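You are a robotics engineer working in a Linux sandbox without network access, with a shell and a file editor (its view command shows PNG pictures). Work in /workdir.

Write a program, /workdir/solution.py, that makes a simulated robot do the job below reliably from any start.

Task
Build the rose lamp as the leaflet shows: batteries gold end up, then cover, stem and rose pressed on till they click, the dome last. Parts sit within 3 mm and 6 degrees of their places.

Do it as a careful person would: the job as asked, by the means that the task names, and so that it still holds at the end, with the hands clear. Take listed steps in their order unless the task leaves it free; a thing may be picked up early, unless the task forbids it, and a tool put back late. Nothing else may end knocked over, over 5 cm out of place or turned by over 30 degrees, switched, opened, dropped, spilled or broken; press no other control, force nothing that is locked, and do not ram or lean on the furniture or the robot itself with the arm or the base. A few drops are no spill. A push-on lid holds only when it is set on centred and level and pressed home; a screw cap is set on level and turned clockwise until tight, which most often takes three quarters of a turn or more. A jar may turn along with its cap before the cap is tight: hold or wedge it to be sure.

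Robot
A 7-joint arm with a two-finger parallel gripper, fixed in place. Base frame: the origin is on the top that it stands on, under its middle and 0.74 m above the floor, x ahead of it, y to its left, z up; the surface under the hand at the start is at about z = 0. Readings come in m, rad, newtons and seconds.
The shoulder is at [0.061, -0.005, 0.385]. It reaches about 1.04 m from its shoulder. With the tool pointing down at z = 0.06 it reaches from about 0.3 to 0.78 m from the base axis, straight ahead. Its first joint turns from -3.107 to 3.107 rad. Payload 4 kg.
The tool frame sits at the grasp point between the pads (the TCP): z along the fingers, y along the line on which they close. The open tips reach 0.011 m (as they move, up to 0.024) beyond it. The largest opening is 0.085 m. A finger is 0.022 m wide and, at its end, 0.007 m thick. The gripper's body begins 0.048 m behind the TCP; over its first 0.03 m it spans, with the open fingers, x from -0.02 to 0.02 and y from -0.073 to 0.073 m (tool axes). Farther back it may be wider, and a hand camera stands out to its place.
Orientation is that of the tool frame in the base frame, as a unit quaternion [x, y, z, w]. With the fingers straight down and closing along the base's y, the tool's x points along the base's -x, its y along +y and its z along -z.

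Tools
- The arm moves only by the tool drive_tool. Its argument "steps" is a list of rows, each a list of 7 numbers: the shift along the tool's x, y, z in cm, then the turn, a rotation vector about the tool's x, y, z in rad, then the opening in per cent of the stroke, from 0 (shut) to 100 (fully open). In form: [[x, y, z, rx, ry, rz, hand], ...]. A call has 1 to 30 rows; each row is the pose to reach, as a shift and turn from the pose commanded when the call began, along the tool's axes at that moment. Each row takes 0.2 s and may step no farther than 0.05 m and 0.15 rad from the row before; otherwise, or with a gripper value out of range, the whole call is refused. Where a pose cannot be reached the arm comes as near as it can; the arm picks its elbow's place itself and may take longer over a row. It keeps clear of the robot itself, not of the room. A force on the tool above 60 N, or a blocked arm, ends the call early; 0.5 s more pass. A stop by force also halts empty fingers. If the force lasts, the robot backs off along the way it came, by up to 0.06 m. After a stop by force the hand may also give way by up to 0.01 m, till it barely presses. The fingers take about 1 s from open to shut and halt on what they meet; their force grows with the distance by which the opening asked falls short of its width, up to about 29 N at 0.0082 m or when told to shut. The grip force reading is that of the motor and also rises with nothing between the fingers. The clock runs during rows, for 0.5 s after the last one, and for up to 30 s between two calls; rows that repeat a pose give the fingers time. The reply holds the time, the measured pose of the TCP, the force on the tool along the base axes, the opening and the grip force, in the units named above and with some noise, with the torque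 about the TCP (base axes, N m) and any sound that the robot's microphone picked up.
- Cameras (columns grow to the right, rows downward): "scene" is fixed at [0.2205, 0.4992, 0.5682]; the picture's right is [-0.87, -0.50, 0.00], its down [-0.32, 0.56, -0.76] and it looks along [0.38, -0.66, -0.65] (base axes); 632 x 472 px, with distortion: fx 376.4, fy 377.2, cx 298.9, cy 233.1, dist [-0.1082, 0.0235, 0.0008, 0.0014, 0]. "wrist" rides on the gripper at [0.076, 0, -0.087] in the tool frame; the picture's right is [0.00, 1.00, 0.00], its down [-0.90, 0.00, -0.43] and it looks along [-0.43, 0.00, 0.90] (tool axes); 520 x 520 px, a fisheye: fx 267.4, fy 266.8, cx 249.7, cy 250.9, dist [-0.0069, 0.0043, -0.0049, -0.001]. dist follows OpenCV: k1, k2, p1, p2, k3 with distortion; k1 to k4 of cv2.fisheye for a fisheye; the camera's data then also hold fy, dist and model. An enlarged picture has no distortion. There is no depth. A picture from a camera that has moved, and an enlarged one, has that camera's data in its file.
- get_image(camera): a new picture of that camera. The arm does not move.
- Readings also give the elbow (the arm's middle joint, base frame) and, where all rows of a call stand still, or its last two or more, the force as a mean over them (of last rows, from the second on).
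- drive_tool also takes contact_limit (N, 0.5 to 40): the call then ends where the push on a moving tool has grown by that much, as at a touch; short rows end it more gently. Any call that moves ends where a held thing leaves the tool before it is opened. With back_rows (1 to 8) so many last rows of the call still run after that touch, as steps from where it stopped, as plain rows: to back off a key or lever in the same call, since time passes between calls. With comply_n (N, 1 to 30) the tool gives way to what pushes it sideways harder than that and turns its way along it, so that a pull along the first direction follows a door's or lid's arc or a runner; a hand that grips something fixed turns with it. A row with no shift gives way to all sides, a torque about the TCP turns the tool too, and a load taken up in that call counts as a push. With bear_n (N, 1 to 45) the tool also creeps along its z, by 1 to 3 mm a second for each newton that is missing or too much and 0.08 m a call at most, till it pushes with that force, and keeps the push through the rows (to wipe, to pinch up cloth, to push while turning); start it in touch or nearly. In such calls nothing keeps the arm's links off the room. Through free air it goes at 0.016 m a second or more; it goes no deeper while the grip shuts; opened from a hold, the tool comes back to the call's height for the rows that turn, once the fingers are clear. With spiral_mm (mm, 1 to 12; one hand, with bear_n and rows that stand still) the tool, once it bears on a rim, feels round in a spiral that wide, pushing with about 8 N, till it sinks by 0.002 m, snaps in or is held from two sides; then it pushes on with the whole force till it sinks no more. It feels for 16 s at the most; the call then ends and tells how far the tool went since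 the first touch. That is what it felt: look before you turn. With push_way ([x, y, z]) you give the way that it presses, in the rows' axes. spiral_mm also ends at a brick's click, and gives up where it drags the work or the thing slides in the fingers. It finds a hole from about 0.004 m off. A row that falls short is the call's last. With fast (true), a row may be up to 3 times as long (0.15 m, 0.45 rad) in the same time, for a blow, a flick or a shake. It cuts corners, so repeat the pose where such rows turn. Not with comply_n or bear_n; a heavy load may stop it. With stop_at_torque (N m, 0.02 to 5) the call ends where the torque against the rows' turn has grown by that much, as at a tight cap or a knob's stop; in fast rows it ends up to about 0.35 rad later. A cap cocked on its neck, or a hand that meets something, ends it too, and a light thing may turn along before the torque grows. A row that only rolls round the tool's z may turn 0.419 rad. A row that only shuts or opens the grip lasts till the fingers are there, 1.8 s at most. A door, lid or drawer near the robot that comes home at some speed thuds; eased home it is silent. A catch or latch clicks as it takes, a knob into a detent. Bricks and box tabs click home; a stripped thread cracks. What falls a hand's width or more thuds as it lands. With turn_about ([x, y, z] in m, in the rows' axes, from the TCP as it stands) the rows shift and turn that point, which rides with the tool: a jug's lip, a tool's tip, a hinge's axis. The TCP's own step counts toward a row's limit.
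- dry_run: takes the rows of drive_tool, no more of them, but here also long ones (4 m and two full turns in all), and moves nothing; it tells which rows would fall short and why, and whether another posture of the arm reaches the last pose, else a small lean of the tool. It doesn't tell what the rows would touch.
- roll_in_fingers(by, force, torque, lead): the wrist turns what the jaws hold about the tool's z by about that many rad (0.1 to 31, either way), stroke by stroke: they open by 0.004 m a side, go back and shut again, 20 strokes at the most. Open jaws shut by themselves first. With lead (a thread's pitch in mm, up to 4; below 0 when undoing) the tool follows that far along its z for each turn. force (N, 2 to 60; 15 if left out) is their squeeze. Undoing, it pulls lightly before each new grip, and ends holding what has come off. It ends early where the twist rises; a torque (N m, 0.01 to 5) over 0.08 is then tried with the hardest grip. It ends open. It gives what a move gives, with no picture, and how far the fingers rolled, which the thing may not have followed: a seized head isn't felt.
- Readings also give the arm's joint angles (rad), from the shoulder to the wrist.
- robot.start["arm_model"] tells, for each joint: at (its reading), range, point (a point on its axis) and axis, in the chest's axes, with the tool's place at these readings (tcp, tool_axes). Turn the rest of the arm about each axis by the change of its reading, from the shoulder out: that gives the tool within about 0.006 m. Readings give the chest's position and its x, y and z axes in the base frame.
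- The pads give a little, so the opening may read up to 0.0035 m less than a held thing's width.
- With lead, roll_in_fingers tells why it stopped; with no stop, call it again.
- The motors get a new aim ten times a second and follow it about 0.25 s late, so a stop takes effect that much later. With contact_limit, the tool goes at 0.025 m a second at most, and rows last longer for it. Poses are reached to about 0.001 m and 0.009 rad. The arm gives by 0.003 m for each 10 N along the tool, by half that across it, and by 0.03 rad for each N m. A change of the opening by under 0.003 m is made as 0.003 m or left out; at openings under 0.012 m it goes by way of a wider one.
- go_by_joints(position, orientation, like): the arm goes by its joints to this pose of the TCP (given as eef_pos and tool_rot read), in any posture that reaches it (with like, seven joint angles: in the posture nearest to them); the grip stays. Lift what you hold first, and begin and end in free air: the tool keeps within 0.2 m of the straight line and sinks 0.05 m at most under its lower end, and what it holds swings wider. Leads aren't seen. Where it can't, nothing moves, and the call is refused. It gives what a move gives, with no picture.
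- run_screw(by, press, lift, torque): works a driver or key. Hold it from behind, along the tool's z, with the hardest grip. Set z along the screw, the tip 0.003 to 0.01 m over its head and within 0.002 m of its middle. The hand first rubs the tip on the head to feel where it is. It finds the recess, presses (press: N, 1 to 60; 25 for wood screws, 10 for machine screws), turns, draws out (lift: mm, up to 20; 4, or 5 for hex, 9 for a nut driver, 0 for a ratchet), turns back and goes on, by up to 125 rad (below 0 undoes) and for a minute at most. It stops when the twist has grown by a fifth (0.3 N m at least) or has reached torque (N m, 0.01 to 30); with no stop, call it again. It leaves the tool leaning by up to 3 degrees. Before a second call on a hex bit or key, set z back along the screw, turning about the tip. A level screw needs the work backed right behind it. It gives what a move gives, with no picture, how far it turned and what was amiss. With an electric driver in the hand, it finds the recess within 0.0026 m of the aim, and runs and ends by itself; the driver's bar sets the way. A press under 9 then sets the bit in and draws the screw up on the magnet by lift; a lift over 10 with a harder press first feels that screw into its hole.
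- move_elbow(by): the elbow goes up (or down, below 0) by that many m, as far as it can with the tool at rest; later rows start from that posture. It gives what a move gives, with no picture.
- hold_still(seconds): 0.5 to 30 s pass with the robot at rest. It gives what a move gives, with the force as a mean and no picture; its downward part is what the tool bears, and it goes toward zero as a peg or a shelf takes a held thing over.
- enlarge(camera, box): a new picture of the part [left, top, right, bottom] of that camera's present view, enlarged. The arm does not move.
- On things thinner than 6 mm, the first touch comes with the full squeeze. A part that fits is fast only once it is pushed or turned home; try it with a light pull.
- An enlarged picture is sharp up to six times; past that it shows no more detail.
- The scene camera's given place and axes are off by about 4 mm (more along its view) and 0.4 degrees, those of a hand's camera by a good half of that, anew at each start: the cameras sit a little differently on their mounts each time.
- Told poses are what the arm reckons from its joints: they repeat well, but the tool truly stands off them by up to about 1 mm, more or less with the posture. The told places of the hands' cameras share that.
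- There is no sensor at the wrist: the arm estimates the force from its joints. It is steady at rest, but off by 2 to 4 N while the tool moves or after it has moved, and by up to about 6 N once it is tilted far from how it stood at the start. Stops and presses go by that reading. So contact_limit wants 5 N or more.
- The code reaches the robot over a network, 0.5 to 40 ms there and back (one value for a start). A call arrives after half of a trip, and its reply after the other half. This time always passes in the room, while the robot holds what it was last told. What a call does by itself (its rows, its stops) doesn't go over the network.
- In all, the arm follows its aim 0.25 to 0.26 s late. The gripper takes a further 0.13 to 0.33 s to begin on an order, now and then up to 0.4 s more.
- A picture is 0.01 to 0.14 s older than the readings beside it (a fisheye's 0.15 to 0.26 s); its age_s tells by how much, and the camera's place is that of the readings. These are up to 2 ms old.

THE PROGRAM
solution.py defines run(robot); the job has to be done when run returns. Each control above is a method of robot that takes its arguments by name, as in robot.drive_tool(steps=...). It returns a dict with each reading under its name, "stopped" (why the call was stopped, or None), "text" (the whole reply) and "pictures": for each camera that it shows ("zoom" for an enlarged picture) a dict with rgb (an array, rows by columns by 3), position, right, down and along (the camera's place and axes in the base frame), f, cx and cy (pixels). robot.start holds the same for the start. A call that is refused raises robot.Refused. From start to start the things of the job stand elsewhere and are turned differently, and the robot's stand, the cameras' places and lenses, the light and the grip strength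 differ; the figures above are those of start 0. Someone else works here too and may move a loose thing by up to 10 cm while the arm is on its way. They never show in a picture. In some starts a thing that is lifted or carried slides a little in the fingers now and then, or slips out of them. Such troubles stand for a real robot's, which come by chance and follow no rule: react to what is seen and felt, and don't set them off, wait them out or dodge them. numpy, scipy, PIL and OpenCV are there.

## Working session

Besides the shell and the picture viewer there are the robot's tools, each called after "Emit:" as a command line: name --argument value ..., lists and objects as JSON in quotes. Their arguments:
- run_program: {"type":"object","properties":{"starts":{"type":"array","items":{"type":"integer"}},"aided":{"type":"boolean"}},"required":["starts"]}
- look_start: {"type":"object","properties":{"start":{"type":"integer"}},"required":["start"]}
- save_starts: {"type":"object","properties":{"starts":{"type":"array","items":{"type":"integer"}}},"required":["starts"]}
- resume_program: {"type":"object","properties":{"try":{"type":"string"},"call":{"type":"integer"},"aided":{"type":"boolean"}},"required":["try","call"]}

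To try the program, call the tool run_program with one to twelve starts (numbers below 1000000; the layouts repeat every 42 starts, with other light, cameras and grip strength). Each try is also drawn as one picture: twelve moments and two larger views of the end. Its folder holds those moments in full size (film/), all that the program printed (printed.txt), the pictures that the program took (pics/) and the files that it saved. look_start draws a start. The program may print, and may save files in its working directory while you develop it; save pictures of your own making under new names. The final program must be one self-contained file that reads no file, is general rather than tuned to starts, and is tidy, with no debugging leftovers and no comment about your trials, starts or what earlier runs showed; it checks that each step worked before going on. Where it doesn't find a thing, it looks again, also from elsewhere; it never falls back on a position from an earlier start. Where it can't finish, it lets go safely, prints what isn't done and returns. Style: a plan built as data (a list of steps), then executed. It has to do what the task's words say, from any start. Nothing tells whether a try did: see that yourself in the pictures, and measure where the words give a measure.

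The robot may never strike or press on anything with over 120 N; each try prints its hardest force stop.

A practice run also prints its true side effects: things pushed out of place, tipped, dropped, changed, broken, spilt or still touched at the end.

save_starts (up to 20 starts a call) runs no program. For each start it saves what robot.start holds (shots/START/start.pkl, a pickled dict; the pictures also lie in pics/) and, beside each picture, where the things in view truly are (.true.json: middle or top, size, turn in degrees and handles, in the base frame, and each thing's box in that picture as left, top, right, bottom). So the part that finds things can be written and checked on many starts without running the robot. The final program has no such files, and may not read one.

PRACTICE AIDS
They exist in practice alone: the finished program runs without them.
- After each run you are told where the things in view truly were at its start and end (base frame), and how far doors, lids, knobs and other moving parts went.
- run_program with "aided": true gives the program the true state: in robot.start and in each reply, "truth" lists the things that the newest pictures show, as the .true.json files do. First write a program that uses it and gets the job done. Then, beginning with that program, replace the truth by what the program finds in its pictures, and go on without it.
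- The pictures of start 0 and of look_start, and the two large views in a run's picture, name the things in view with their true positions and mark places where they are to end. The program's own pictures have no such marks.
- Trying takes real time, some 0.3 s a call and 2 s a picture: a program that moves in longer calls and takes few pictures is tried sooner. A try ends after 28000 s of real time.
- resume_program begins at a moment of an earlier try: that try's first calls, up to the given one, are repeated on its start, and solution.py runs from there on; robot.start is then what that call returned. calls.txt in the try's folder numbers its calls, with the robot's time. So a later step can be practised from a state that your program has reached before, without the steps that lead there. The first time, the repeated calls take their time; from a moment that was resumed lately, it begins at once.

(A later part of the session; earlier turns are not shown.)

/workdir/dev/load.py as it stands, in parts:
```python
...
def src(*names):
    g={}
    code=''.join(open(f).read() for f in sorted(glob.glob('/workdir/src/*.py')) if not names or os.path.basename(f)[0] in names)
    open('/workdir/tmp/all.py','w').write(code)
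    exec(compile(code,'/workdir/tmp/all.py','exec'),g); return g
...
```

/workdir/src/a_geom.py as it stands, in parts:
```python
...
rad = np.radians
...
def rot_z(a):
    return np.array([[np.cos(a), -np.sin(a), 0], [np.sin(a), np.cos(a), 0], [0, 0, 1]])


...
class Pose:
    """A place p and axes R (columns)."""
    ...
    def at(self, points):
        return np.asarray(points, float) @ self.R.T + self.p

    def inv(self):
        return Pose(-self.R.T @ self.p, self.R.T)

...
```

Emit:
run_program --starts '[0,3,5,6,10,13,16,20,21,23,27,29]' --aided true

```text
start 0: the program ran to its end; ended at 45 s after 35 calls; force stops 0; side effects: none; picture: runs/010_start0/film.png
truly, at the start (base frame, m): lamp base middle [0.442, -0.002, 0.02], turned 150.0 degrees; battery middle [0.492, 0.315, 0.025], turned -40.0 degrees; battery middle [0.52, 0.385, 0.025], turned 146.0 degrees; battery middle [0.499, 0.201, 0.029], turned -135.0 degrees; leaf pick middle [0.675, 0.18, 0.042], turned -135.0 degrees; leaf pick middle [0.633, 0.138, 0.042], turned -135.0 degrees; lamp dome middle [0.411, -0.201, 0.072], turned 63.0 degrees; battery cover middle [0.651, 0.056, 0.037], turned -135.0 degrees; light stem middle [0.751, 0.221, 0.006], turned -19.0 degrees; lamp rose middle [0.745, 0.139, 0.038], turned 5.0 degrees; lamp parts board middle [0.612, 0.159, 0.009], turned -135.0 degrees
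truly, at the end (base frame, m): lamp base middle [0.442, -0.002, 0.02], turned 150.0 degrees; battery middle [0.492, 0.315, 0.025], turned -40.0 degrees; battery middle [0.52, 0.385, 0.025], turned 146.0 degrees; battery middle [0.499, 0.201, 0.029], turned -135.0 degrees; leaf pick middle [0.675, 0.18, 0.042], turned -135.0 degrees; leaf pick middle [0.633, 0.138, 0.042], turned -135.0 degrees; lamp dome middle [0.411, -0.201, 0.072], turned 63.0 degrees; battery cover middle [0.651, 0.056, 0.037], turned -135.0 degrees; light stem middle [0.751, 0.221, 0.006], turned -19.0 degrees; lamp rose middle [0.745, 0.139, 0.038], turned 5.0 degrees; lamp parts board middle [0.612, 0.159, 0.009], turned -135.0 degrees; rose lamp leaflet middle [0.728, -0.099, 0.133], turned -135.0 degrees
unwound t 5.2 p [0.5593, 0.0116, 0.3601] F [-0.2, -0.7, -0.9] T [0.2, -0.1, 0.08] open 0.0851 g 0.1 stop None {}
[-0.005  0.489 -0.044  1.361  0.021  1.29   1.187]
[-0.005  0.515 -0.045  1.421  0.024  1.206  1.183]
[ 0.379  0.511  0.175  1.429 -0.094  1.21   0.084]
[ 0.752  0.52   0.368  1.438 -0.188  1.215 -1.04 ]
0 [ 0.302  1.122  0.127  0.574 -0.115  1.456  0.042]
0 [ 0.661  0.876  0.082  1.103 -0.066  1.168  0.035]
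0 [ 0.597  0.489  0.079  1.89  -0.054  0.768  0.063]
0 [ 0.211  0.691  0.218  1.497 -0.171  0.97   0.143]
0 [ 0.063  0.37   0.288  2.124 -0.169  0.667  0.185]

start 3: the program ran to its end; ended at 45 s after 35 calls; force stops 0; side effects: none; picture: runs/010_start3/film.png
truly, at the start (base frame, m): lamp base middle [0.463, 0.155, 0.02], turned -140.0 degrees; battery middle [0.57, 0.433, 0.025], turned 169.0 degrees; battery middle [0.482, 0.438, 0.025], turned -138.0 degrees; battery middle [0.72, 0.371, 0.025], turned 76.0 degrees; leaf pick middle [0.711, 0.286, 0.042], turned -135.0 degrees; leaf pick middle [0.668, 0.244, 0.042], turned -135.0 degrees; lamp dome middle [0.342, -0.043, 0.072], turned -155.0 degrees; battery cover middle [0.686, 0.162, 0.037], turned -135.0 degrees; light stem middle [0.789, 0.316, 0.006], turned 127.0 degrees; lamp rose middle [0.626, 0.21, 0.038], turned 70.0 degrees; rose lamp leaflet middle [0.75, -0.01, 0.133], turned -135.0 degrees; lamp parts board middle [0.647, 0.265, 0.009], turned -135.0 degrees
truly, at the end (base frame, m): lamp base middle [0.463, 0.155, 0.02], turned -140.0 degrees; battery middle [0.57, 0.433, 0.025], turned 169.0 degrees; battery middle [0.482, 0.438, 0.025], turned -138.0 degrees; battery middle [0.72, 0.371, 0.025], turned 76.0 degrees; leaf pick middle [0.711, 0.286, 0.042], turned -135.0 degrees; leaf pick middle [0.668, 0.244, 0.042], turned -135.0 degrees; lamp dome middle [0.342, -0.043, 0.072], turned -155.0 degrees; battery cover middle [0.686, 0.162, 0.037], turned -135.0 degrees; light stem middle [0.789, 0.316, 0.006], turned 127.0 degrees; lamp rose middle [0.626, 0.21, 0.038], turned 70.0 degrees; lamp parts board middle [0.647, 0.265, 0.009], turned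 -135.0 degrees; rose lamp leaflet middle [0.75, -0.01, 0.133], turned -135.0 degrees
unwound t 5.2 p [0.5513, 0.0923, 0.36] F [-0.8, 1.2, 0.5] T [-0.13, -0.36, -0.2] open 0.0853 g 0.2 stop None {}
[ 0.188  0.489  0.007  1.361 -0.002  1.292  1.201]
[0.185 0.511 0.003 1.424 0.    1.206 1.201]
[ 0.546  0.513  0.185  1.426 -0.098  1.213  0.089]
[ 0.934  0.527  0.408  1.433 -0.215  1.227 -1.019]
0.3 [ 0.45   0.88   0.12   1.18  -0.133  0.791  0.089]
0 [ 0.73   1.18   0.082  0.438 -0.075  1.52   0.017]
0 [ 0.752  0.649  0.101  1.573 -0.073  0.925  0.061]
0 [ 0.36   0.806  0.19   1.26  -0.155  1.094  0.112]
0 [ 0.314  0.428  0.241  2.019 -0.155  0.705  0.162]

start 5: the program ran to its end; ended at 51 s after 35 calls; force stops 0; side effects: none; picture: runs/010_start5/film.png
truly, at the start (base frame, m): lamp base middle [0.342, -0.125, 0.02], turned 48.0 degrees; battery middle [0.776, -0.102, 0.025], turned -161.0 degrees; battery middle [0.704, -0.084, 0.025], turned 58.0 degrees; battery middle [0.628, -0.117, 0.025], turned -89.0 degrees; leaf pick middle [0.705, -0.3, 0.042], turned 180.0 degrees; leaf pick middle [0.645, -0.3, 0.042], turned 180.0 degrees; lamp dome middle [0.31, -0.339, 0.072], turned 177.0 degrees; battery cover middle [0.6, -0.37, 0.037], turned 180.0 degrees; light stem middle [0.6, -0.23, 0.029], turned 180.0 degrees; lamp rose middle [0.778, -0.323, 0.02], turned 17.0 degrees; rose lamp leaflet middle [0.535, -0.532, 0.133], turned 179.0 degrees
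truly, at the end (base frame, m): lamp base middle [0.342, -0.125, 0.02], turned 48.0 degrees; battery middle [0.776, -0.102, 0.025], turned -161.0 degrees; battery middle [0.704, -0.084, 0.025], turned 58.0 degrees; battery middle [0.628, -0.117, 0.025], turned -89.0 degrees; leaf pick middle [0.705, -0.3, 0.042], turned 180.0 degrees; leaf pick middle [0.645, -0.3, 0.042], turned 180.0 degrees; lamp dome middle [0.31, -0.339, 0.072], turned 177.0 degrees; battery cover middle [0.6, -0.37, 0.037], turned 180.0 degrees; light stem middle [0.6, -0.23, 0.029], turned 180.0 degrees; lamp rose middle [0.778, -0.323, 0.02], turned 17.0 degrees; lamp parts board middle [0.645, -0.27, 0.009], turned -180.0 degrees
unwound t 11.2 p [0.4496, -0.3137, 0.3601] F [-0.3, -0.4, 0.1] T [-0.15, -0.06, 0.09] open 0.085 g 0.2 stop None {}
[-0.688  0.49  -0.016  1.358  0.01   1.293  1.19 ]
[-0.695  0.51  -0.017  1.428  0.005  1.203  1.197]
[-0.323  0.511  0.178  1.429 -0.098  1.208  0.089]
[ 0.056  0.527  0.382  1.431 -0.199  1.222 -1.031]
0.3 [-0.398  0.883  0.11   1.173 -0.12   0.792  0.079]
0 [-0.113  1.119  0.073  0.574 -0.065  1.45   0.023]
0 [-0.145  0.627  0.066  1.618 -0.049  0.897  0.045]
0 [-0.511  0.82   0.173  1.225 -0.138  1.112  0.096]
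0 [-0.581  0.452  0.244  1.97  -0.164  0.735  0.161]

start 6: the program ran to its end; ended at 46 s after 35 calls; force stops 0; side effects: none; picture: runs/010_start6/film.png
truly, at the start (base frame, m): lamp base middle [0.383, 0.169, 0.02], turned -13.0 degrees; battery middle [0.505, 0.424, 0.025], turned 17.0 degrees; battery middle [0.653, 0.447, 0.025], turned 87.0 degrees; battery middle [0.812, 0.329, 0.025], turned -24.0 degrees; leaf pick middle [0.705, 0.276, 0.042], turned -135.0 degrees; leaf pick middle [0.662, 0.234, 0.042], turned -135.0 degrees; lamp dome middle [0.43, -0.076, 0.072], turned 127.0 degrees; battery cover middle [0.68, 0.152, 0.037], turned -135.0 degrees; light stem middle [0.581, 0.251, 0.029], turned -135.0 degrees; lamp rose middle [0.672, 0.329, 0.038], turned -148.0 degrees; rose lamp leaflet middle [0.773, 0.016, 0.133], turned -136.0 degrees; lamp parts board middle [0.641, 0.255, 0.009], turned -135.0 degrees
truly, at the end (base frame, m): lamp base middle [0.383, 0.169, 0.02], turned -13.0 degrees; battery middle [0.505, 0.424, 0.025], turned 17.0 degrees; battery middle [0.653, 0.447, 0.025], turned 87.0 degrees; battery middle [0.812, 0.329, 0.025], turned -24.0 degrees; leaf pick middle [0.705, 0.276, 0.042], turned -135.0 degrees; leaf pick middle [0.662, 0.234, 0.042], turned -135.0 degrees; lamp dome middle [0.43, -0.076, 0.072], turned 127.0 degrees; battery cover middle [0.68, 0.152, 0.037], turned -135.0 degrees; light stem middle [0.581, 0.251, 0.029], turned -135.0 degrees; lamp rose middle [0.672, 0.329, 0.038], turned -148.0 degrees; lamp parts board middle [0.641, 0.255, 0.009], turned -135.0 degrees; rose lamp leaflet middle [0.773, 0.016, 0.133], turned -136.0 degrees
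unwound t 5.8 p [0.5524, 0.0865, 0.3599] F [-0.3, 0.2, -0.1] T [-0.18, -0.03, -0.09] open 0.0853 g 0.0 stop None {}
[ 0.166  0.49  -0.005  1.36   0.     1.292  1.199]
[ 0.162  0.513 -0.009  1.421  0.002  1.21   1.201]
[ 0.548  0.513  0.204  1.429 -0.105  1.211  0.094]
[ 0.918  0.524  0.394  1.438 -0.201  1.218 -1.028]
0.3 [ 0.452  0.859  0.133  1.225 -0.148  0.764  0.094]
0 [ 0.728  1.121  0.084  0.572 -0.08   1.45   0.035]
0 [ 0.737  0.627  0.094  1.621 -0.077  0.894  0.07 ]
0 [ 0.353  0.784  0.195  1.302 -0.154  1.073  0.11 ]
0 [ 0.3    0.414  0.25   2.044 -0.159  0.696  0.162]

start 10: the program crashed; ended at 2 s after 1 calls; force stops 0; side effects: none; picture: runs/010_start10/film.png
truly, at the start (base frame, m): lamp base middle [0.378, -0.044, 0.02], turned -19.0 degrees; battery middle [0.785, -0.035, 0.025], turned 120.0 degrees; battery middle [0.686, 0.046, 0.025], turned 3.0 degrees; battery middle [0.595, -0.06, 0.029], turned -180.0 degrees; leaf pick middle [0.705, -0.2, 0.042], turned -180.0 degrees; leaf pick middle [0.645, -0.2, 0.042], turned -180.0 degrees; lamp dome middle [0.311, -0.212, 0.072], turned -167.0 degrees; battery cover middle [0.6, -0.27, 0.037], turned -180.0 degrees; light stem middle [0.777, -0.255, 0.006], turned -153.0 degrees; lamp rose middle [0.801, -0.111, 0.02], turned 173.0 degrees; rose lamp leaflet middle [0.558, -0.427, 0.133], turned 180.0 degrees
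truly, at the end (base frame, m): lamp base middle [0.378, -0.044, 0.02], turned -19.0 degrees; battery middle [0.785, -0.035, 0.025], turned 120.0 degrees; battery middle [0.686, 0.046, 0.025], turned 3.0 degrees; battery middle [0.595, -0.06, 0.029], turned -180.0 degrees; leaf pick middle [0.705, -0.2, 0.042], turned -180.0 degrees; leaf pick middle [0.645, -0.2, 0.042], turned -180.0 degrees; lamp dome middle [0.311, -0.212, 0.072], turned -167.0 degrees; battery cover middle [0.6, -0.27, 0.037], turned -180.0 degrees; light stem middle [0.777, -0.255, 0.006], turned -153.0 degrees; lamp rose middle [0.801, -0.111, 0.02], turned 173.0 degrees; rose lamp leaflet middle [0.558, -0.427, 0.133], turned 180.0 degrees
Traceback (most recent call last):
  File "solution.py", line 615, in run
    a.go(a.pose.raised(max(0,0.36-a.pose.p[2])))
    ~~~~^^^^^^^^^^^^^^^^^^^^^^^^^^^^^^^^^^^^^^^^
  File "solution.py", line 290, in go
    self.follow(line(self.pose, pose, stride) + [pose])
    ~~~~~~~~~~~^^^^^^^^^^^^^^^^^^^^^^^^^^^^^^^^^^^^^^^^
  File "solution.py", line 286, in follow
    raise Trouble("the arm was stopped: %s" % self.now["stopped"])
<run_path>.Trouble: the arm was stopped: stopped in row 3: the arm was blocked (forearm on something outside); the commanded pose is now the measured one

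start 13: the program ran to its end; ended at 44 s after 35 calls; force stops 0; side effects: none; picture: runs/010_start13/film.png
truly, at the start (base frame, m): lamp base middle [0.338, 0.059, 0.02], turned -156.0 degrees; battery middle [0.669, 0.299, 0.025], turned -135.0 degrees; battery middle [0.459, 0.419, 0.025], turned 14.0 degrees; battery middle [0.499, 0.201, 0.029], turned -135.0 degrees; leaf pick middle [0.675, 0.18, 0.042], turned -135.0 degrees; leaf pick middle [0.633, 0.138, 0.042], turned -135.0 degrees; lamp dome middle [0.356, -0.173, 0.072], turned 156.0 degrees; battery cover middle [0.651, 0.056, 0.037], turned -135.0 degrees; light stem middle [0.628, 0.356, 0.006], turned 62.0 degrees; lamp rose middle [0.702, 0.237, 0.02], turned 144.0 degrees
truly, at the end (base frame, m): lamp base middle [0.338, 0.059, 0.02], turned -156.0 degrees; battery middle [0.669, 0.299, 0.025], turned -135.0 degrees; battery middle [0.459, 0.419, 0.025], turned 14.0 degrees; battery middle [0.499, 0.201, 0.029], turned -135.0 degrees; leaf pick middle [0.675, 0.18, 0.042], turned -135.0 degrees; leaf pick middle [0.633, 0.138, 0.042], turned -135.0 degrees; lamp dome middle [0.356, -0.173, 0.072], turned 156.0 degrees; battery cover middle [0.651, 0.056, 0.037], turned -135.0 degrees; light stem middle [0.628, 0.356, 0.006], turned 62.0 degrees; lamp rose middle [0.702, 0.237, 0.02], turned 144.0 degrees; lamp parts board middle [0.612, 0.159, 0.009], turned -135.0 degrees; rose lamp leaflet middle [0.716, -0.112, 0.133], turned -136.0 degrees
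unwound t 4.7 p [0.56, 0.0114, 0.3606] F [1.5, 0.3, -0.3] T [-0.05, 0.37, -0.01] open 0.0853 g 0.0 stop None {}
[ 0.019  0.489  0.003  1.361 -0.007  1.292  1.208]
[0.026 0.513 0.003 1.422 0.002 1.21  1.199]
[ 0.387  0.511  0.187  1.431 -0.098  1.208  0.089]
[ 0.763  0.522  0.382  1.436 -0.192  1.218 -1.04 ]
0 [ 0.305  1.122  0.136  0.572 -0.124  1.456  0.04 ]
0 [ 0.663  0.874  0.093  1.108 -0.077  1.164  0.047]
0 [ 0.602  0.485  0.089  1.897 -0.065  0.757  0.073]
0 [ 0.209  0.691  0.209  1.497 -0.157  0.97   0.129]
0 [ 0.08   0.37   0.305  2.124 -0.169  0.67   0.182]

start 16: the program ran to its end; ended at 198 s after 268 calls; force stops 0; side effects: none; picture: runs/010_start16/film.png
truly, at the start (base frame, m): lamp base middle [0.424, 0.159, 0.02], turned -44.0 degrees; battery middle [0.542, 0.515, 0.025], turned 81.0 degrees; battery middle [0.593, 0.502, 0.025], turned 129.0 degrees; battery middle [0.667, 0.428, 0.025], turned -18.0 degrees; leaf pick middle [0.64, 0.357, 0.042], turned -135.0 degrees; leaf pick middle [0.598, 0.315, 0.042], turned -135.0 degrees; lamp dome middle [0.319, 0.033, 0.072], turned 40.0 degrees; battery cover middle [0.615, 0.233, 0.037], turned -135.0 degrees; light stem middle [0.516, 0.332, 0.029], turned -135.0 degrees; lamp rose middle [0.722, 0.39, 0.02], turned 0.0 degrees
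truly, at the end (base frame, m): lamp base middle [0.424, 0.159, 0.02], turned -44.0 degrees; battery middle [0.542, 0.515, 0.025], turned 81.0 degrees; battery middle [0.593, 0.502, 0.025], turned 129.0 degrees; battery middle [0.667, 0.428, 0.025], turned -18.0 degrees; leaf pick middle [0.64, 0.357, 0.042], turned -135.0 degrees; leaf pick middle [0.598, 0.315, 0.042], turned -135.0 degrees; lamp dome middle [0.319, 0.033, 0.072], turned 40.0 degrees; battery cover middle [0.615, 0.233, 0.037], turned -135.0 degrees; light stem middle [0.516, 0.332, 0.029], turned -135.0 degrees; lamp rose middle [0.722, 0.39, 0.02], turned 0.0 degrees; lamp parts board middle [0.576, 0.336, 0.009], turned -135.0 degrees; rose lamp leaflet middle [0.705, 0.093, 0.133], turned -134.0 degrees
unwound t 4.6 p [0.3971, -0.0792, 0.3606] F [0.1, -0.2, -1.1] T [-0.18, -0.07, 0.16] open 0.0852 g 0.1 stop the arm was blocked; the commanded pose is now the measured one {'the forearm leant on something, up to 36 N': '', 'hardest press of base, trunk or arm so far': '31 N', 'stops so far': 1}
[ 0.808  0.29   1.253  1.868 -0.223  1.196 -1.831]
[ 0.927  1.248  2.091  1.632 -1.147  2.053 -3.061]
[ 0.927  1.25   2.089  1.635 -1.145  2.051 -3.058]
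[ 0.935  1.253  2.098  1.644 -1.147  2.046 -3.065]
0.3 [ 0.935  1.251  2.096  1.653 -1.15   2.044 -3.06 ]
0 [ 0.935  1.251  2.096  1.653 -1.15   2.044 -3.06 ]
0 [ 0.935  1.253  2.096  1.655 -1.152  2.042 -3.068]
0 [ 0.935  1.255  2.094  1.658 -1.154  2.042 -3.067]
0 [ 0.932  1.265  2.108  1.672 -1.162  2.053 -3.061]

start 20: the program ran to its end; ended at 45 s after 35 calls; force stops 0; side effects: none; picture: runs/010_start20/film.png
truly, at the start (base frame, m): lamp base middle [0.384, 0.068, 0.02], turned 18.0 degrees; battery middle [0.59, 0.358, 0.025], turned 165.0 degrees; battery middle [0.61, 0.328, 0.025], turned 55.0 degrees; battery middle [0.654, 0.327, 0.025], turned 143.0 degrees; leaf pick middle [0.64, 0.216, 0.042], turned -135.0 degrees; leaf pick middle [0.598, 0.173, 0.042], turned -135.0 degrees; lamp dome middle [0.369, -0.18, 0.072], turned -59.0 degrees; battery cover middle [0.615, 0.092, 0.037], turned -135.0 degrees; light stem middle [0.684, 0.255, 0.006], turned -48.0 degrees; lamp rose middle [0.721, 0.224, 0.02], turned -19.0 degrees; lamp parts board middle [0.576, 0.194, 0.009], turned -135.0 degrees
truly, at the end (base frame, m): lamp base middle [0.384, 0.068, 0.02], turned 18.0 degrees; battery middle [0.59, 0.358, 0.025], turned 165.0 degrees; battery middle [0.61, 0.328, 0.025], turned 55.0 degrees; battery middle [0.654, 0.327, 0.025], turned 143.0 degrees; leaf pick middle [0.64, 0.216, 0.042], turned -135.0 degrees; leaf pick middle [0.598, 0.173, 0.042], turned -135.0 degrees; lamp dome middle [0.369, -0.18, 0.072], turned -59.0 degrees; battery cover middle [0.615, 0.092, 0.037], turned -135.0 degrees; light stem middle [0.684, 0.255, 0.006], turned -48.0 degrees; lamp rose middle [0.721, 0.224, 0.02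], turned -19.0 degrees; lamp parts board middle [0.576, 0.194, 0.009], turned -135.0 degrees; rose lamp leaflet middle [0.693, -0.064, 0.133], turned -135.0 degrees
unwound t 5.3 p [0.5568, 0.0576, 0.3596] F [0.8, -0.6, -0.8] T [0.5, 0.01, 0.0] open 0.0853 g 0.1 stop None {}
[ 0.112  0.49  -0.003  1.36   0.003  1.293  1.199]
[ 0.108  0.513 -0.009  1.419  0.002  1.211  1.201]
[ 0.475  0.511  0.178  1.431 -0.091  1.208  0.079]
[ 0.859  0.522  0.394  1.44  -0.204  1.218 -1.026]
0 [ 0.384  1.033  0.143  0.771 -0.131  1.346  0.056]
0 [ 0.744  0.852  0.084  1.15  -0.07   1.141  0.051]
0 [ 0.719  0.473  0.075  1.92  -0.052  0.754  0.056]
0 [ 0.311  0.634  0.236  1.614 -0.175  0.915  0.148]
0 [ 0.182  0.302  0.304  2.236 -0.157  0.623  0.182]

start 21: the program ran to its end; ended at 172 s after 238 calls; force stops 0; side effects: none; picture: runs/010_start21/film.png
truly, at the start (base frame, m): lamp base middle [0.393, 0.111, 0.02], turned 48.0 degrees; battery middle [0.618, 0.379, 0.025], turned 93.0 degrees; battery middle [0.502, 0.423, 0.025], turned 71.0 degrees; battery middle [0.666, 0.384, 0.025], turned 30.0 degrees; leaf pick middle [0.675, 0.251, 0.042], turned -135.0 degrees; leaf pick middle [0.633, 0.208, 0.042], turned -135.0 degrees; lamp dome middle [0.36, -0.082, 0.072], turned -33.0 degrees; battery cover middle [0.651, 0.127, 0.037], turned -135.0 degrees; light stem middle [0.666, 0.332, 0.006], turned -45.0 degrees; lamp rose middle [0.748, 0.346, 0.02], turned 38.0 degrees; rose lamp leaflet middle [0.719, -0.037, 0.133], turned -135.0 degrees
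truly, at the end (base frame, m): lamp base middle [0.393, 0.111, 0.02], turned 48.0 degrees; battery middle [0.618, 0.379, 0.025], turned 93.0 degrees; battery middle [0.502, 0.423, 0.025], turned 71.0 degrees; battery middle [0.666, 0.384, 0.025], turned 30.0 degrees; leaf pick middle [0.675, 0.251, 0.042], turned -135.0 degrees; leaf pick middle [0.633, 0.208, 0.042], turned -135.0 degrees; lamp dome middle [0.36, -0.082, 0.072], turned -33.0 degrees; battery cover middle [0.651, 0.127, 0.037], turned -135.0 degrees; light stem middle [0.666, 0.332, 0.006], turned -45.0 degrees; lamp rose middle [0.748, 0.346, 0.02], turned 38.0 degrees; lamp parts board middle [0.612, 0.23, 0.009], turned -135.0 degrees; rose lamp leaflet middle [0.719, -0.037, 0.133], turned -135.0 degrees
unwound t 2.8 p [0.5127, -0.163, 0.3536] F [0.5, -0.9, 0.7] T [0.15, -0.13, 0.03] open 0.0851 g 0.0 stop the arm was blocked (forearm on something outside); the commanded pose is now the measured one {'the forearm leant on something, up to 62 N': '', 'hardest press of base, trunk or arm so far': '56 N', 'stops so far': 1}
[ 0.11   0.529  0.75   1.445 -0.36   1.33  -2.475]
[ 0.6    1.248  2.047  1.513 -1.237  2.051 -3.058]
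[ 0.6    1.248  2.047  1.513 -1.237  2.051 -3.058]
[ 0.604  1.248  2.049  1.518 -1.236  2.049 -3.065]
0.3 [ 0.606  1.248  2.049  1.531 -1.241  2.044 -3.06 ]
0 [ 0.609  1.25   2.049  1.534 -1.241  2.044 -3.06 ]
0 [ 0.611  1.251  2.049  1.536 -1.241  2.044 -3.068]
0 [ 0.613  1.251  2.049  1.541 -1.239  2.042 -3.065]
0 [ 0.611  1.26   2.061  1.555 -1.25   2.049 -3.06 ]

start 23: the program ran to its end; ended at 45 s after 35 calls; force stops 0; side effects: none; picture: runs/010_start23/film.png
truly, at the start (base frame, m): lamp base middle [0.464, 0.015, 0.02], turned 39.0 degrees; battery middle [0.666, 0.283, 0.025], turned -126.0 degrees; battery middle [0.624, 0.338, 0.025], turned 41.0 degrees; battery middle [0.789, 0.212, 0.025], turned -95.0 degrees; leaf pick middle [0.675, 0.18, 0.042], turned -135.0 degrees; leaf pick middle [0.633, 0.138, 0.042], turned -135.0 degrees; lamp dome middle [0.345, -0.129, 0.072], turned -19.0 degrees; battery cover middle [0.651, 0.056, 0.037], turned -135.0 degrees; light stem middle [0.449, 0.317, 0.006], turned 46.0 degrees; lamp rose middle [0.812, 0.19, 0.02], turned -60.0 degrees; lamp parts board middle [0.612, 0.159, 0.009], turned -135.0 degrees
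truly, at the end (base frame, m): lamp base middle [0.464, 0.015, 0.02], turned 39.0 degrees; battery middle [0.666, 0.283, 0.025], turned -126.0 degrees; battery middle [0.624, 0.338, 0.025], turned 41.0 degrees; battery middle [0.789, 0.212, 0.025], turned -95.0 degrees; leaf pick middle [0.675, 0.18, 0.042], turned -135.0 degrees; leaf pick middle [0.633, 0.138, 0.042], turned -135.0 degrees; lamp dome middle [0.345, -0.129, 0.072], turned -19.0 degrees; battery cover middle [0.651, 0.056, 0.037], turned -135.0 degrees; light stem middle [0.449, 0.317, 0.006], turned 46.0 degrees; lamp rose middle [0.812, 0.19, 0.02], turned -60.0 degrees; lamp parts board middle [0.612, 0.159, 0.009], turned -135.0 degrees; rose lamp leaflet middle [0.728, -0.099, 0.133], turned -135.0 degrees
unwound t 5.6 p [0.5604, 0.012, 0.3602] F [-1.6, 0.9, 1.4] T [-0.11, -0.17, -0.08] open 0.0851 g 0.1 stop None {}
[ 0.028  0.492  0.014  1.354 -0.01   1.299  1.21 ]
[ 0.033  0.51   0.012  1.428 -0.002  1.201  1.201]
[ 0.394  0.515  0.197  1.424 -0.101  1.215  0.094]
[ 0.761  0.524  0.389  1.433 -0.204  1.222 -1.03 ]
0 [ 0.309  1.114  0.147  0.585 -0.129  1.445  0.042]
0 [ 0.653  0.869  0.066  1.115 -0.054  1.157  0.04 ]
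0 [ 0.604  0.485  0.091  1.892 -0.065  0.766  0.07 ]
0 [ 0.204  0.691  0.206  1.496 -0.162  0.972  0.133]
0 [ 0.077  0.368  0.302  2.126 -0.175  0.667  0.183]

start 27: the program ran to its end; ended at 45 s after 35 calls; force stops 0; side effects: none; picture: runs/010_start27/film.png
truly, at the start (base frame, m): lamp base middle [0.317, 0.156, 0.02], turned -112.0 degrees; battery middle [0.549, 0.443, 0.025], turned 8.0 degrees; battery middle [0.454, 0.404, 0.025], turned -123.0 degrees; battery middle [0.624, 0.453, 0.025], turned 164.0 degrees; leaf pick middle [0.64, 0.286, 0.042], turned -135.0 degrees; leaf pick middle [0.598, 0.244, 0.042], turned -135.0 degrees; lamp dome middle [0.365, -0.032, 0.072], turned -57.0 degrees; battery cover middle [0.615, 0.163, 0.037], turned -135.0 degrees; light stem middle [0.387, 0.388, 0.006], turned 39.0 degrees; lamp rose middle [0.55, 0.218, 0.038], turned -137.0 degrees; lamp parts board middle [0.576, 0.265, 0.009], turned -135.0 degrees
truly, at the end (base frame, m): lamp base middle [0.317, 0.156, 0.02], turned -112.0 degrees; battery middle [0.549, 0.443, 0.025], turned 8.0 degrees; battery middle [0.454, 0.404, 0.025], turned -123.0 degrees; battery middle [0.624, 0.453, 0.025], turned 164.0 degrees; leaf pick middle [0.64, 0.286, 0.042], turned -135.0 degrees; leaf pick middle [0.598, 0.244, 0.042], turned -135.0 degrees; lamp dome middle [0.365, -0.032, 0.072], turned -57.0 degrees; battery cover middle [0.615, 0.163, 0.037], turned -135.0 degrees; light stem middle [0.387, 0.388, 0.006], turned 39.0 degrees; lamp rose middle [0.55, 0.218, 0.038], turned -137.0 degrees; lamp parts board middle [0.576, 0.265, 0.009], turned -135.0 degrees; rose lamp leaflet middle [0.716, 0.035, 0.133], turned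 -134.0 degrees
unwound t 4.8 p [0.5451, 0.121, 0.3599] F [0.0, 0.7, 0.3] T [-0.17, 0.09, -0.02] open 0.085 g 0.1 stop None {}
[ 0.246  0.485  0.009  1.367 -0.007  1.285  1.208]
[ 0.246  0.515  0.005  1.417 -0.005  1.213  1.206]
[ 0.609  0.513  0.188  1.426 -0.099  1.213  0.089]
[ 0.983  0.524  0.38   1.438 -0.194  1.215 -1.042]
0 [ 0.475  1.138  0.171  0.534 -0.157  1.475  0.052]
0 [ 0.824  0.988  0.101  0.862 -0.091  1.3    0.051]
0 [ 0.866  0.552  0.11   1.77  -0.075  0.819  0.07 ]
0 [ 0.452  0.668  0.248  1.555 -0.188  0.948  0.161]
0 [ 0.412  0.305  0.291  2.231 -0.145  0.62   0.155]

start 29: the program crashed; ended at 1 s after 1 calls; force stops 0; side effects: none; picture: runs/010_start29/film.png
truly, at the start (base frame, m): lamp base middle [0.283, 0.201, 0.02], turned -2.0 degrees; battery middle [0.38, 0.463, 0.025], turned -55.0 degrees; battery middle [0.445, 0.424, 0.025], turned 70.0 degrees; battery middle [0.428, 0.343, 0.029], turned -135.0 degrees; leaf pick middle [0.605, 0.322, 0.042], turned -135.0 degrees; leaf pick middle [0.562, 0.279, 0.042], turned -135.0 degrees; lamp dome middle [0.333, -0.084, 0.072], turned 42.0 degrees; battery cover middle [0.58, 0.198, 0.037], turned -135.0 degrees; light stem middle [0.481, 0.297, 0.029], turned -135.0 degrees; lamp rose middle [0.583, 0.481, 0.02], turned -78.0 degrees; rose lamp leaflet middle [0.657, 0.042, 0.133], turned -135.0 degrees; lamp parts board middle [0.541, 0.3, 0.009], turned -135.0 degrees
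truly, at the end (base frame, m): lamp base middle [0.283, 0.201, 0.02], turned -2.0 degrees; battery middle [0.38, 0.463, 0.025], turned -55.0 degrees; battery middle [0.445, 0.424, 0.025], turned 70.0 degrees; battery middle [0.428, 0.343, 0.029], turned -135.0 degrees; leaf pick middle [0.605, 0.322, 0.042], turned -135.0 degrees; leaf pick middle [0.562, 0.279, 0.042], turned -135.0 degrees; lamp dome middle [0.333, -0.084, 0.072], turned 42.0 degrees; battery cover middle [0.58, 0.198, 0.037], turned -135.0 degrees; light stem middle [0.481, 0.297, 0.029], turned -135.0 degrees; lamp rose middle [0.583, 0.481, 0.02], turned -78.0 degrees; rose lamp leaflet middle [0.657, 0.042, 0.133], turned -135.0 degrees; lamp parts board middle [0.541, 0.3, 0.009], turned -135.0 degrees
Traceback (most recent call last):
  File "solution.py", line 615, in run
    a.go(a.pose.raised(max(0,0.36-a.pose.p[2])))
    ~~~~^^^^^^^^^^^^^^^^^^^^^^^^^^^^^^^^^^^^^^^^
  File "solution.py", line 290, in go
    self.follow(line(self.pose, pose, stride) + [pose])
    ~~~~~~~~~~~^^^^^^^^^^^^^^^^^^^^^^^^^^^^^^^^^^^^^^^^
  File "solution.py", line 286, in follow
    raise Trouble("the arm was stopped: %s" % self.now["stopped"])
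<run_path>.Trouble: the arm was stopped: stopped in row 4: the arm was blocked (forearm on something outside); the commanded pose is now the measured one
```

```bash
cd /workdir/dev && cat >> load.py <<'E'
def truth(s):
    out={}
    for f in sorted(glob.glob(f'/workdir/shots/{s}/pics/*.true.json')):
        for t in json.load(open(f))['things']:
            if not any(np.allclose(t['centre'],u['centre']) for u in out.get(t['name'],[])): out.setdefault(t['name'],[]).append(t)
    return out
def start(s): return pickle.load(open(f'/workdir/shots/{s}/start.pkl','rb'))
E
cat > st.py <<'E'
from load import *
g=src(); globals().update(g)
for s in range(31):
    d=start(s); t=truth(s)
    c=np.array(t['battery cover'][0]['centre']); y=rad(t['leaf pick'][0]['yaw'])
    B=Pose([*(c-rot_z(y)@[0.045,0.1,0])[:2],0],rot_z(y))
    print(s,'tcp',np.round(d['eef_pos'],2),'loc',np.round(B.inv().at(d['eef_pos']),3),'elbow',np.round(B.inv().at(d['elbow']),2),'sh',np.round(B.inv().at([0.06,0,0])[:2],2),'q3 %.2f q7 %.2f'%(d['joint angles'][2],d['joint angles'][6]))
E
python3 st.py; ls ../runs/010_start21/film; python3 - <<'E'
import cv2,glob,numpy as np
ims=[cv2.resize(cv2.imread(sorted(glob.glob(f'/workdir/runs/010_start{s}/film/*'))[k]),(632,472)) for s,k in ((10,-1),(29,-1))]
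cv2.imwrite('/workdir/tmp/a.png',np.hstack(ims))
E
```

```text
0 tcp [0.49 0.23 0.34] loc [ 0.034 -0.135  0.336] elbow [ 0.33 -0.15  0.75] sh [ 0.5  -0.28] q3 -0.54 q7 2.42
1 tcp [0.2  0.4  0.34] loc [ 0.176 -0.362  0.338] elbow [ 0.42 -0.22  0.78] sh [ 0.55 -0.16] q3 -0.07 q7 1.88
2 tcp [0.5  0.21 0.3 ] loc [ 0.094 -0.11   0.304] elbow [ 0.38 -0.13  0.74] sh [ 0.55 -0.28] q3 -0.57 q7 2.43
3 tcp [0.46 0.1  0.36] loc [ 0.249 -0.012  0.357] elbow [ 0.55 -0.03  0.75] sh [ 0.6  -0.23] q3 -1.11 q7 2.44
4 tcp [ 0.52 -0.16  0.3 ] loc [ 0.025 -0.111  0.298] elbow [ 0.25 -0.29  0.73] sh [ 0.48 -0.27] q3 0.74 q7 -2.44
5 tcp [ 0.3  -0.44  0.32] loc [0.345 0.173 0.317] elbow [ 0.48 -0.08  0.75] sh [ 0.58 -0.27] q3 0.06 q7 -2.04
6 tcp [0.54 0.06 0.32] loc [0.206 0.063 0.319] elbow [0.51 0.02 0.71] sh [ 0.59 -0.23] q3 -1.01 q7 2.51
7 tcp [0.31 0.45 0.28] loc [ 0.1   -0.008  0.283] elbow [ 0.36 -0.12  0.74] sh [ 0.55 -0.26] q3 -0.15 q7 2.01
8 tcp [ 0.52 -0.15  0.28] loc [0.334 0.257 0.284] elbow [ 0.36 -0.03  0.73] sh [ 0.55 -0.18] q3 0.74 q7 -2.44
9 tcp [0.5  0.15 0.34] loc [ 0.183 -0.022  0.345] elbow [ 0.48 -0.04  0.74] sh [ 0.6  -0.23] q3 -0.81 q7 2.45
10 tcp [ 0.38 -0.39  0.31] loc [0.262 0.216 0.312] elbow [ 0.45 -0.01  0.75] sh [ 0.58 -0.17] q3 0.06 q7 -2.24
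11 tcp [ 0.44 -0.14  0.34] loc [0.333 0.188 0.335] elbow [ 0.35 -0.1   0.77] sh [ 0.5  -0.18] q3 0.98 q7 -2.40
12 tcp [ 0.42 -0.18  0.35] loc [0.472 0.156 0.347] elbow [ 0.51 -0.13  0.78] sh [ 0.6  -0.23] q3 0.62 q7 -2.47
13 tcp [0.35 0.42 0.33] loc [ 0.004 -0.371  0.332] elbow [ 0.3  -0.33  0.75] sh [ 0.5  -0.28] q3 0.15 q7 2.24
14 tcp [0.46 0.23 0.35] loc [ 0.108 -0.103  0.351] elbow [ 0.4  -0.11  0.76] sh [ 0.55 -0.23] q3 -0.53 q7 2.42
15 tcp [0.22 0.49 0.25] loc [ 0.143 -0.41   0.254] elbow [ 0.37 -0.27  0.72] sh [ 0.6  -0.18] q3 -0.08 q7 1.85
16 tcp [ 0.36 -0.1   0.34] loc [0.463 0.16  0.343] elbow [ 0.48 -0.12  0.79] sh [ 0.6  -0.13] q3 1.47 q7 -2.39
17 tcp [0.35 0.13 0.35] loc [0.412 0.132 0.353] elbow [ 0.59 -0.09  0.8 ] sh [ 0.55 -0.16] q3 -1.06 q7 2.48
18 tcp [0.43 0.2  0.33] loc [0.397 0.106 0.335] elbow [ 0.59 -0.1   0.78] sh [ 0.6  -0.26] q3 -0.61 q7 2.41
19 tcp [0.5  0.17 0.35] loc [ 0.115 -0.087  0.35 ] elbow [ 0.42 -0.1   0.74] sh [ 0.55 -0.28] q3 -0.78 q7 2.43
20 tcp [0.48 0.26 0.32] loc [ 0.023 -0.118  0.321] elbow [ 0.32 -0.12  0.75] sh [ 0.5  -0.23] q3 -0.43 q7 2.38
21 tcp [ 0.52 -0.17  0.31] loc [0.346 0.213 0.309] elbow [ 0.38 -0.08  0.74] sh [ 0.55 -0.23] q3 0.73 q7 -2.44
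22 tcp [0.54 0.05 0.34] loc [0.18  0.031 0.34 ] elbow [ 0.48 -0.04  0.72] sh [ 0.55 -0.28] q3 -0.94 q7 2.60
23 tcp [0.36 0.24 0.34] loc [ 0.12  -0.235  0.337] elbow [ 0.4  -0.23  0.79] sh [ 0.5  -0.28] q3 -0.31 q7 2.37
24 tcp [ 0.46 -0.14  0.35] loc [ 0.183 -0.03   0.349] elbow [ 0.42 -0.21  0.77] sh [ 0.58 -0.17] q3 0.88 q7 -2.46
25 tcp [0.44 0.15 0.29] loc [ 0.179 -0.113  0.287] elbow [ 0.45 -0.11  0.76] sh [ 0.55 -0.28] q3 -0.79 q7 2.38
26 tcp [ 0.54 -0.08  0.3 ] loc [0.284 0.076 0.301] elbow [ 0.3  -0.22  0.72] sh [ 0.51 -0.35] q3 0.92 q7 -2.51
27 tcp [0.4  0.36 0.34] loc [ 0.059 -0.188  0.345] elbow [ 0.36 -0.16  0.76] sh [ 0.55 -0.18] q3 -0.14 q7 2.28
28 tcp [0.48 0.25 0.32] loc [ 0.128 -0.104  0.317] elbow [ 0.42 -0.1   0.74] sh [ 0.6  -0.23] q3 -0.50 q7 2.38
29 tcp [0.54 0.07 0.29] loc [0.162 0.159 0.286] elbow [0.44 0.08 0.73] sh [ 0.55 -0.13] q3 -0.66 q7 2.65
30 tcp [0.48 0.25 0.36] loc [ 0.079 -0.001  0.358] elbow [ 0.38 -0.02  0.75] sh [ 0.55 -0.13] q3 -0.44 q7 2.44
00_0s.png
01_16s.png
02_26s.png
03_41s.png
04_57s.png
05_72s.png
06_82s.png
07_97s.png
08_114s.png
09_135s.png
10_150s.png
11_172s.png
```

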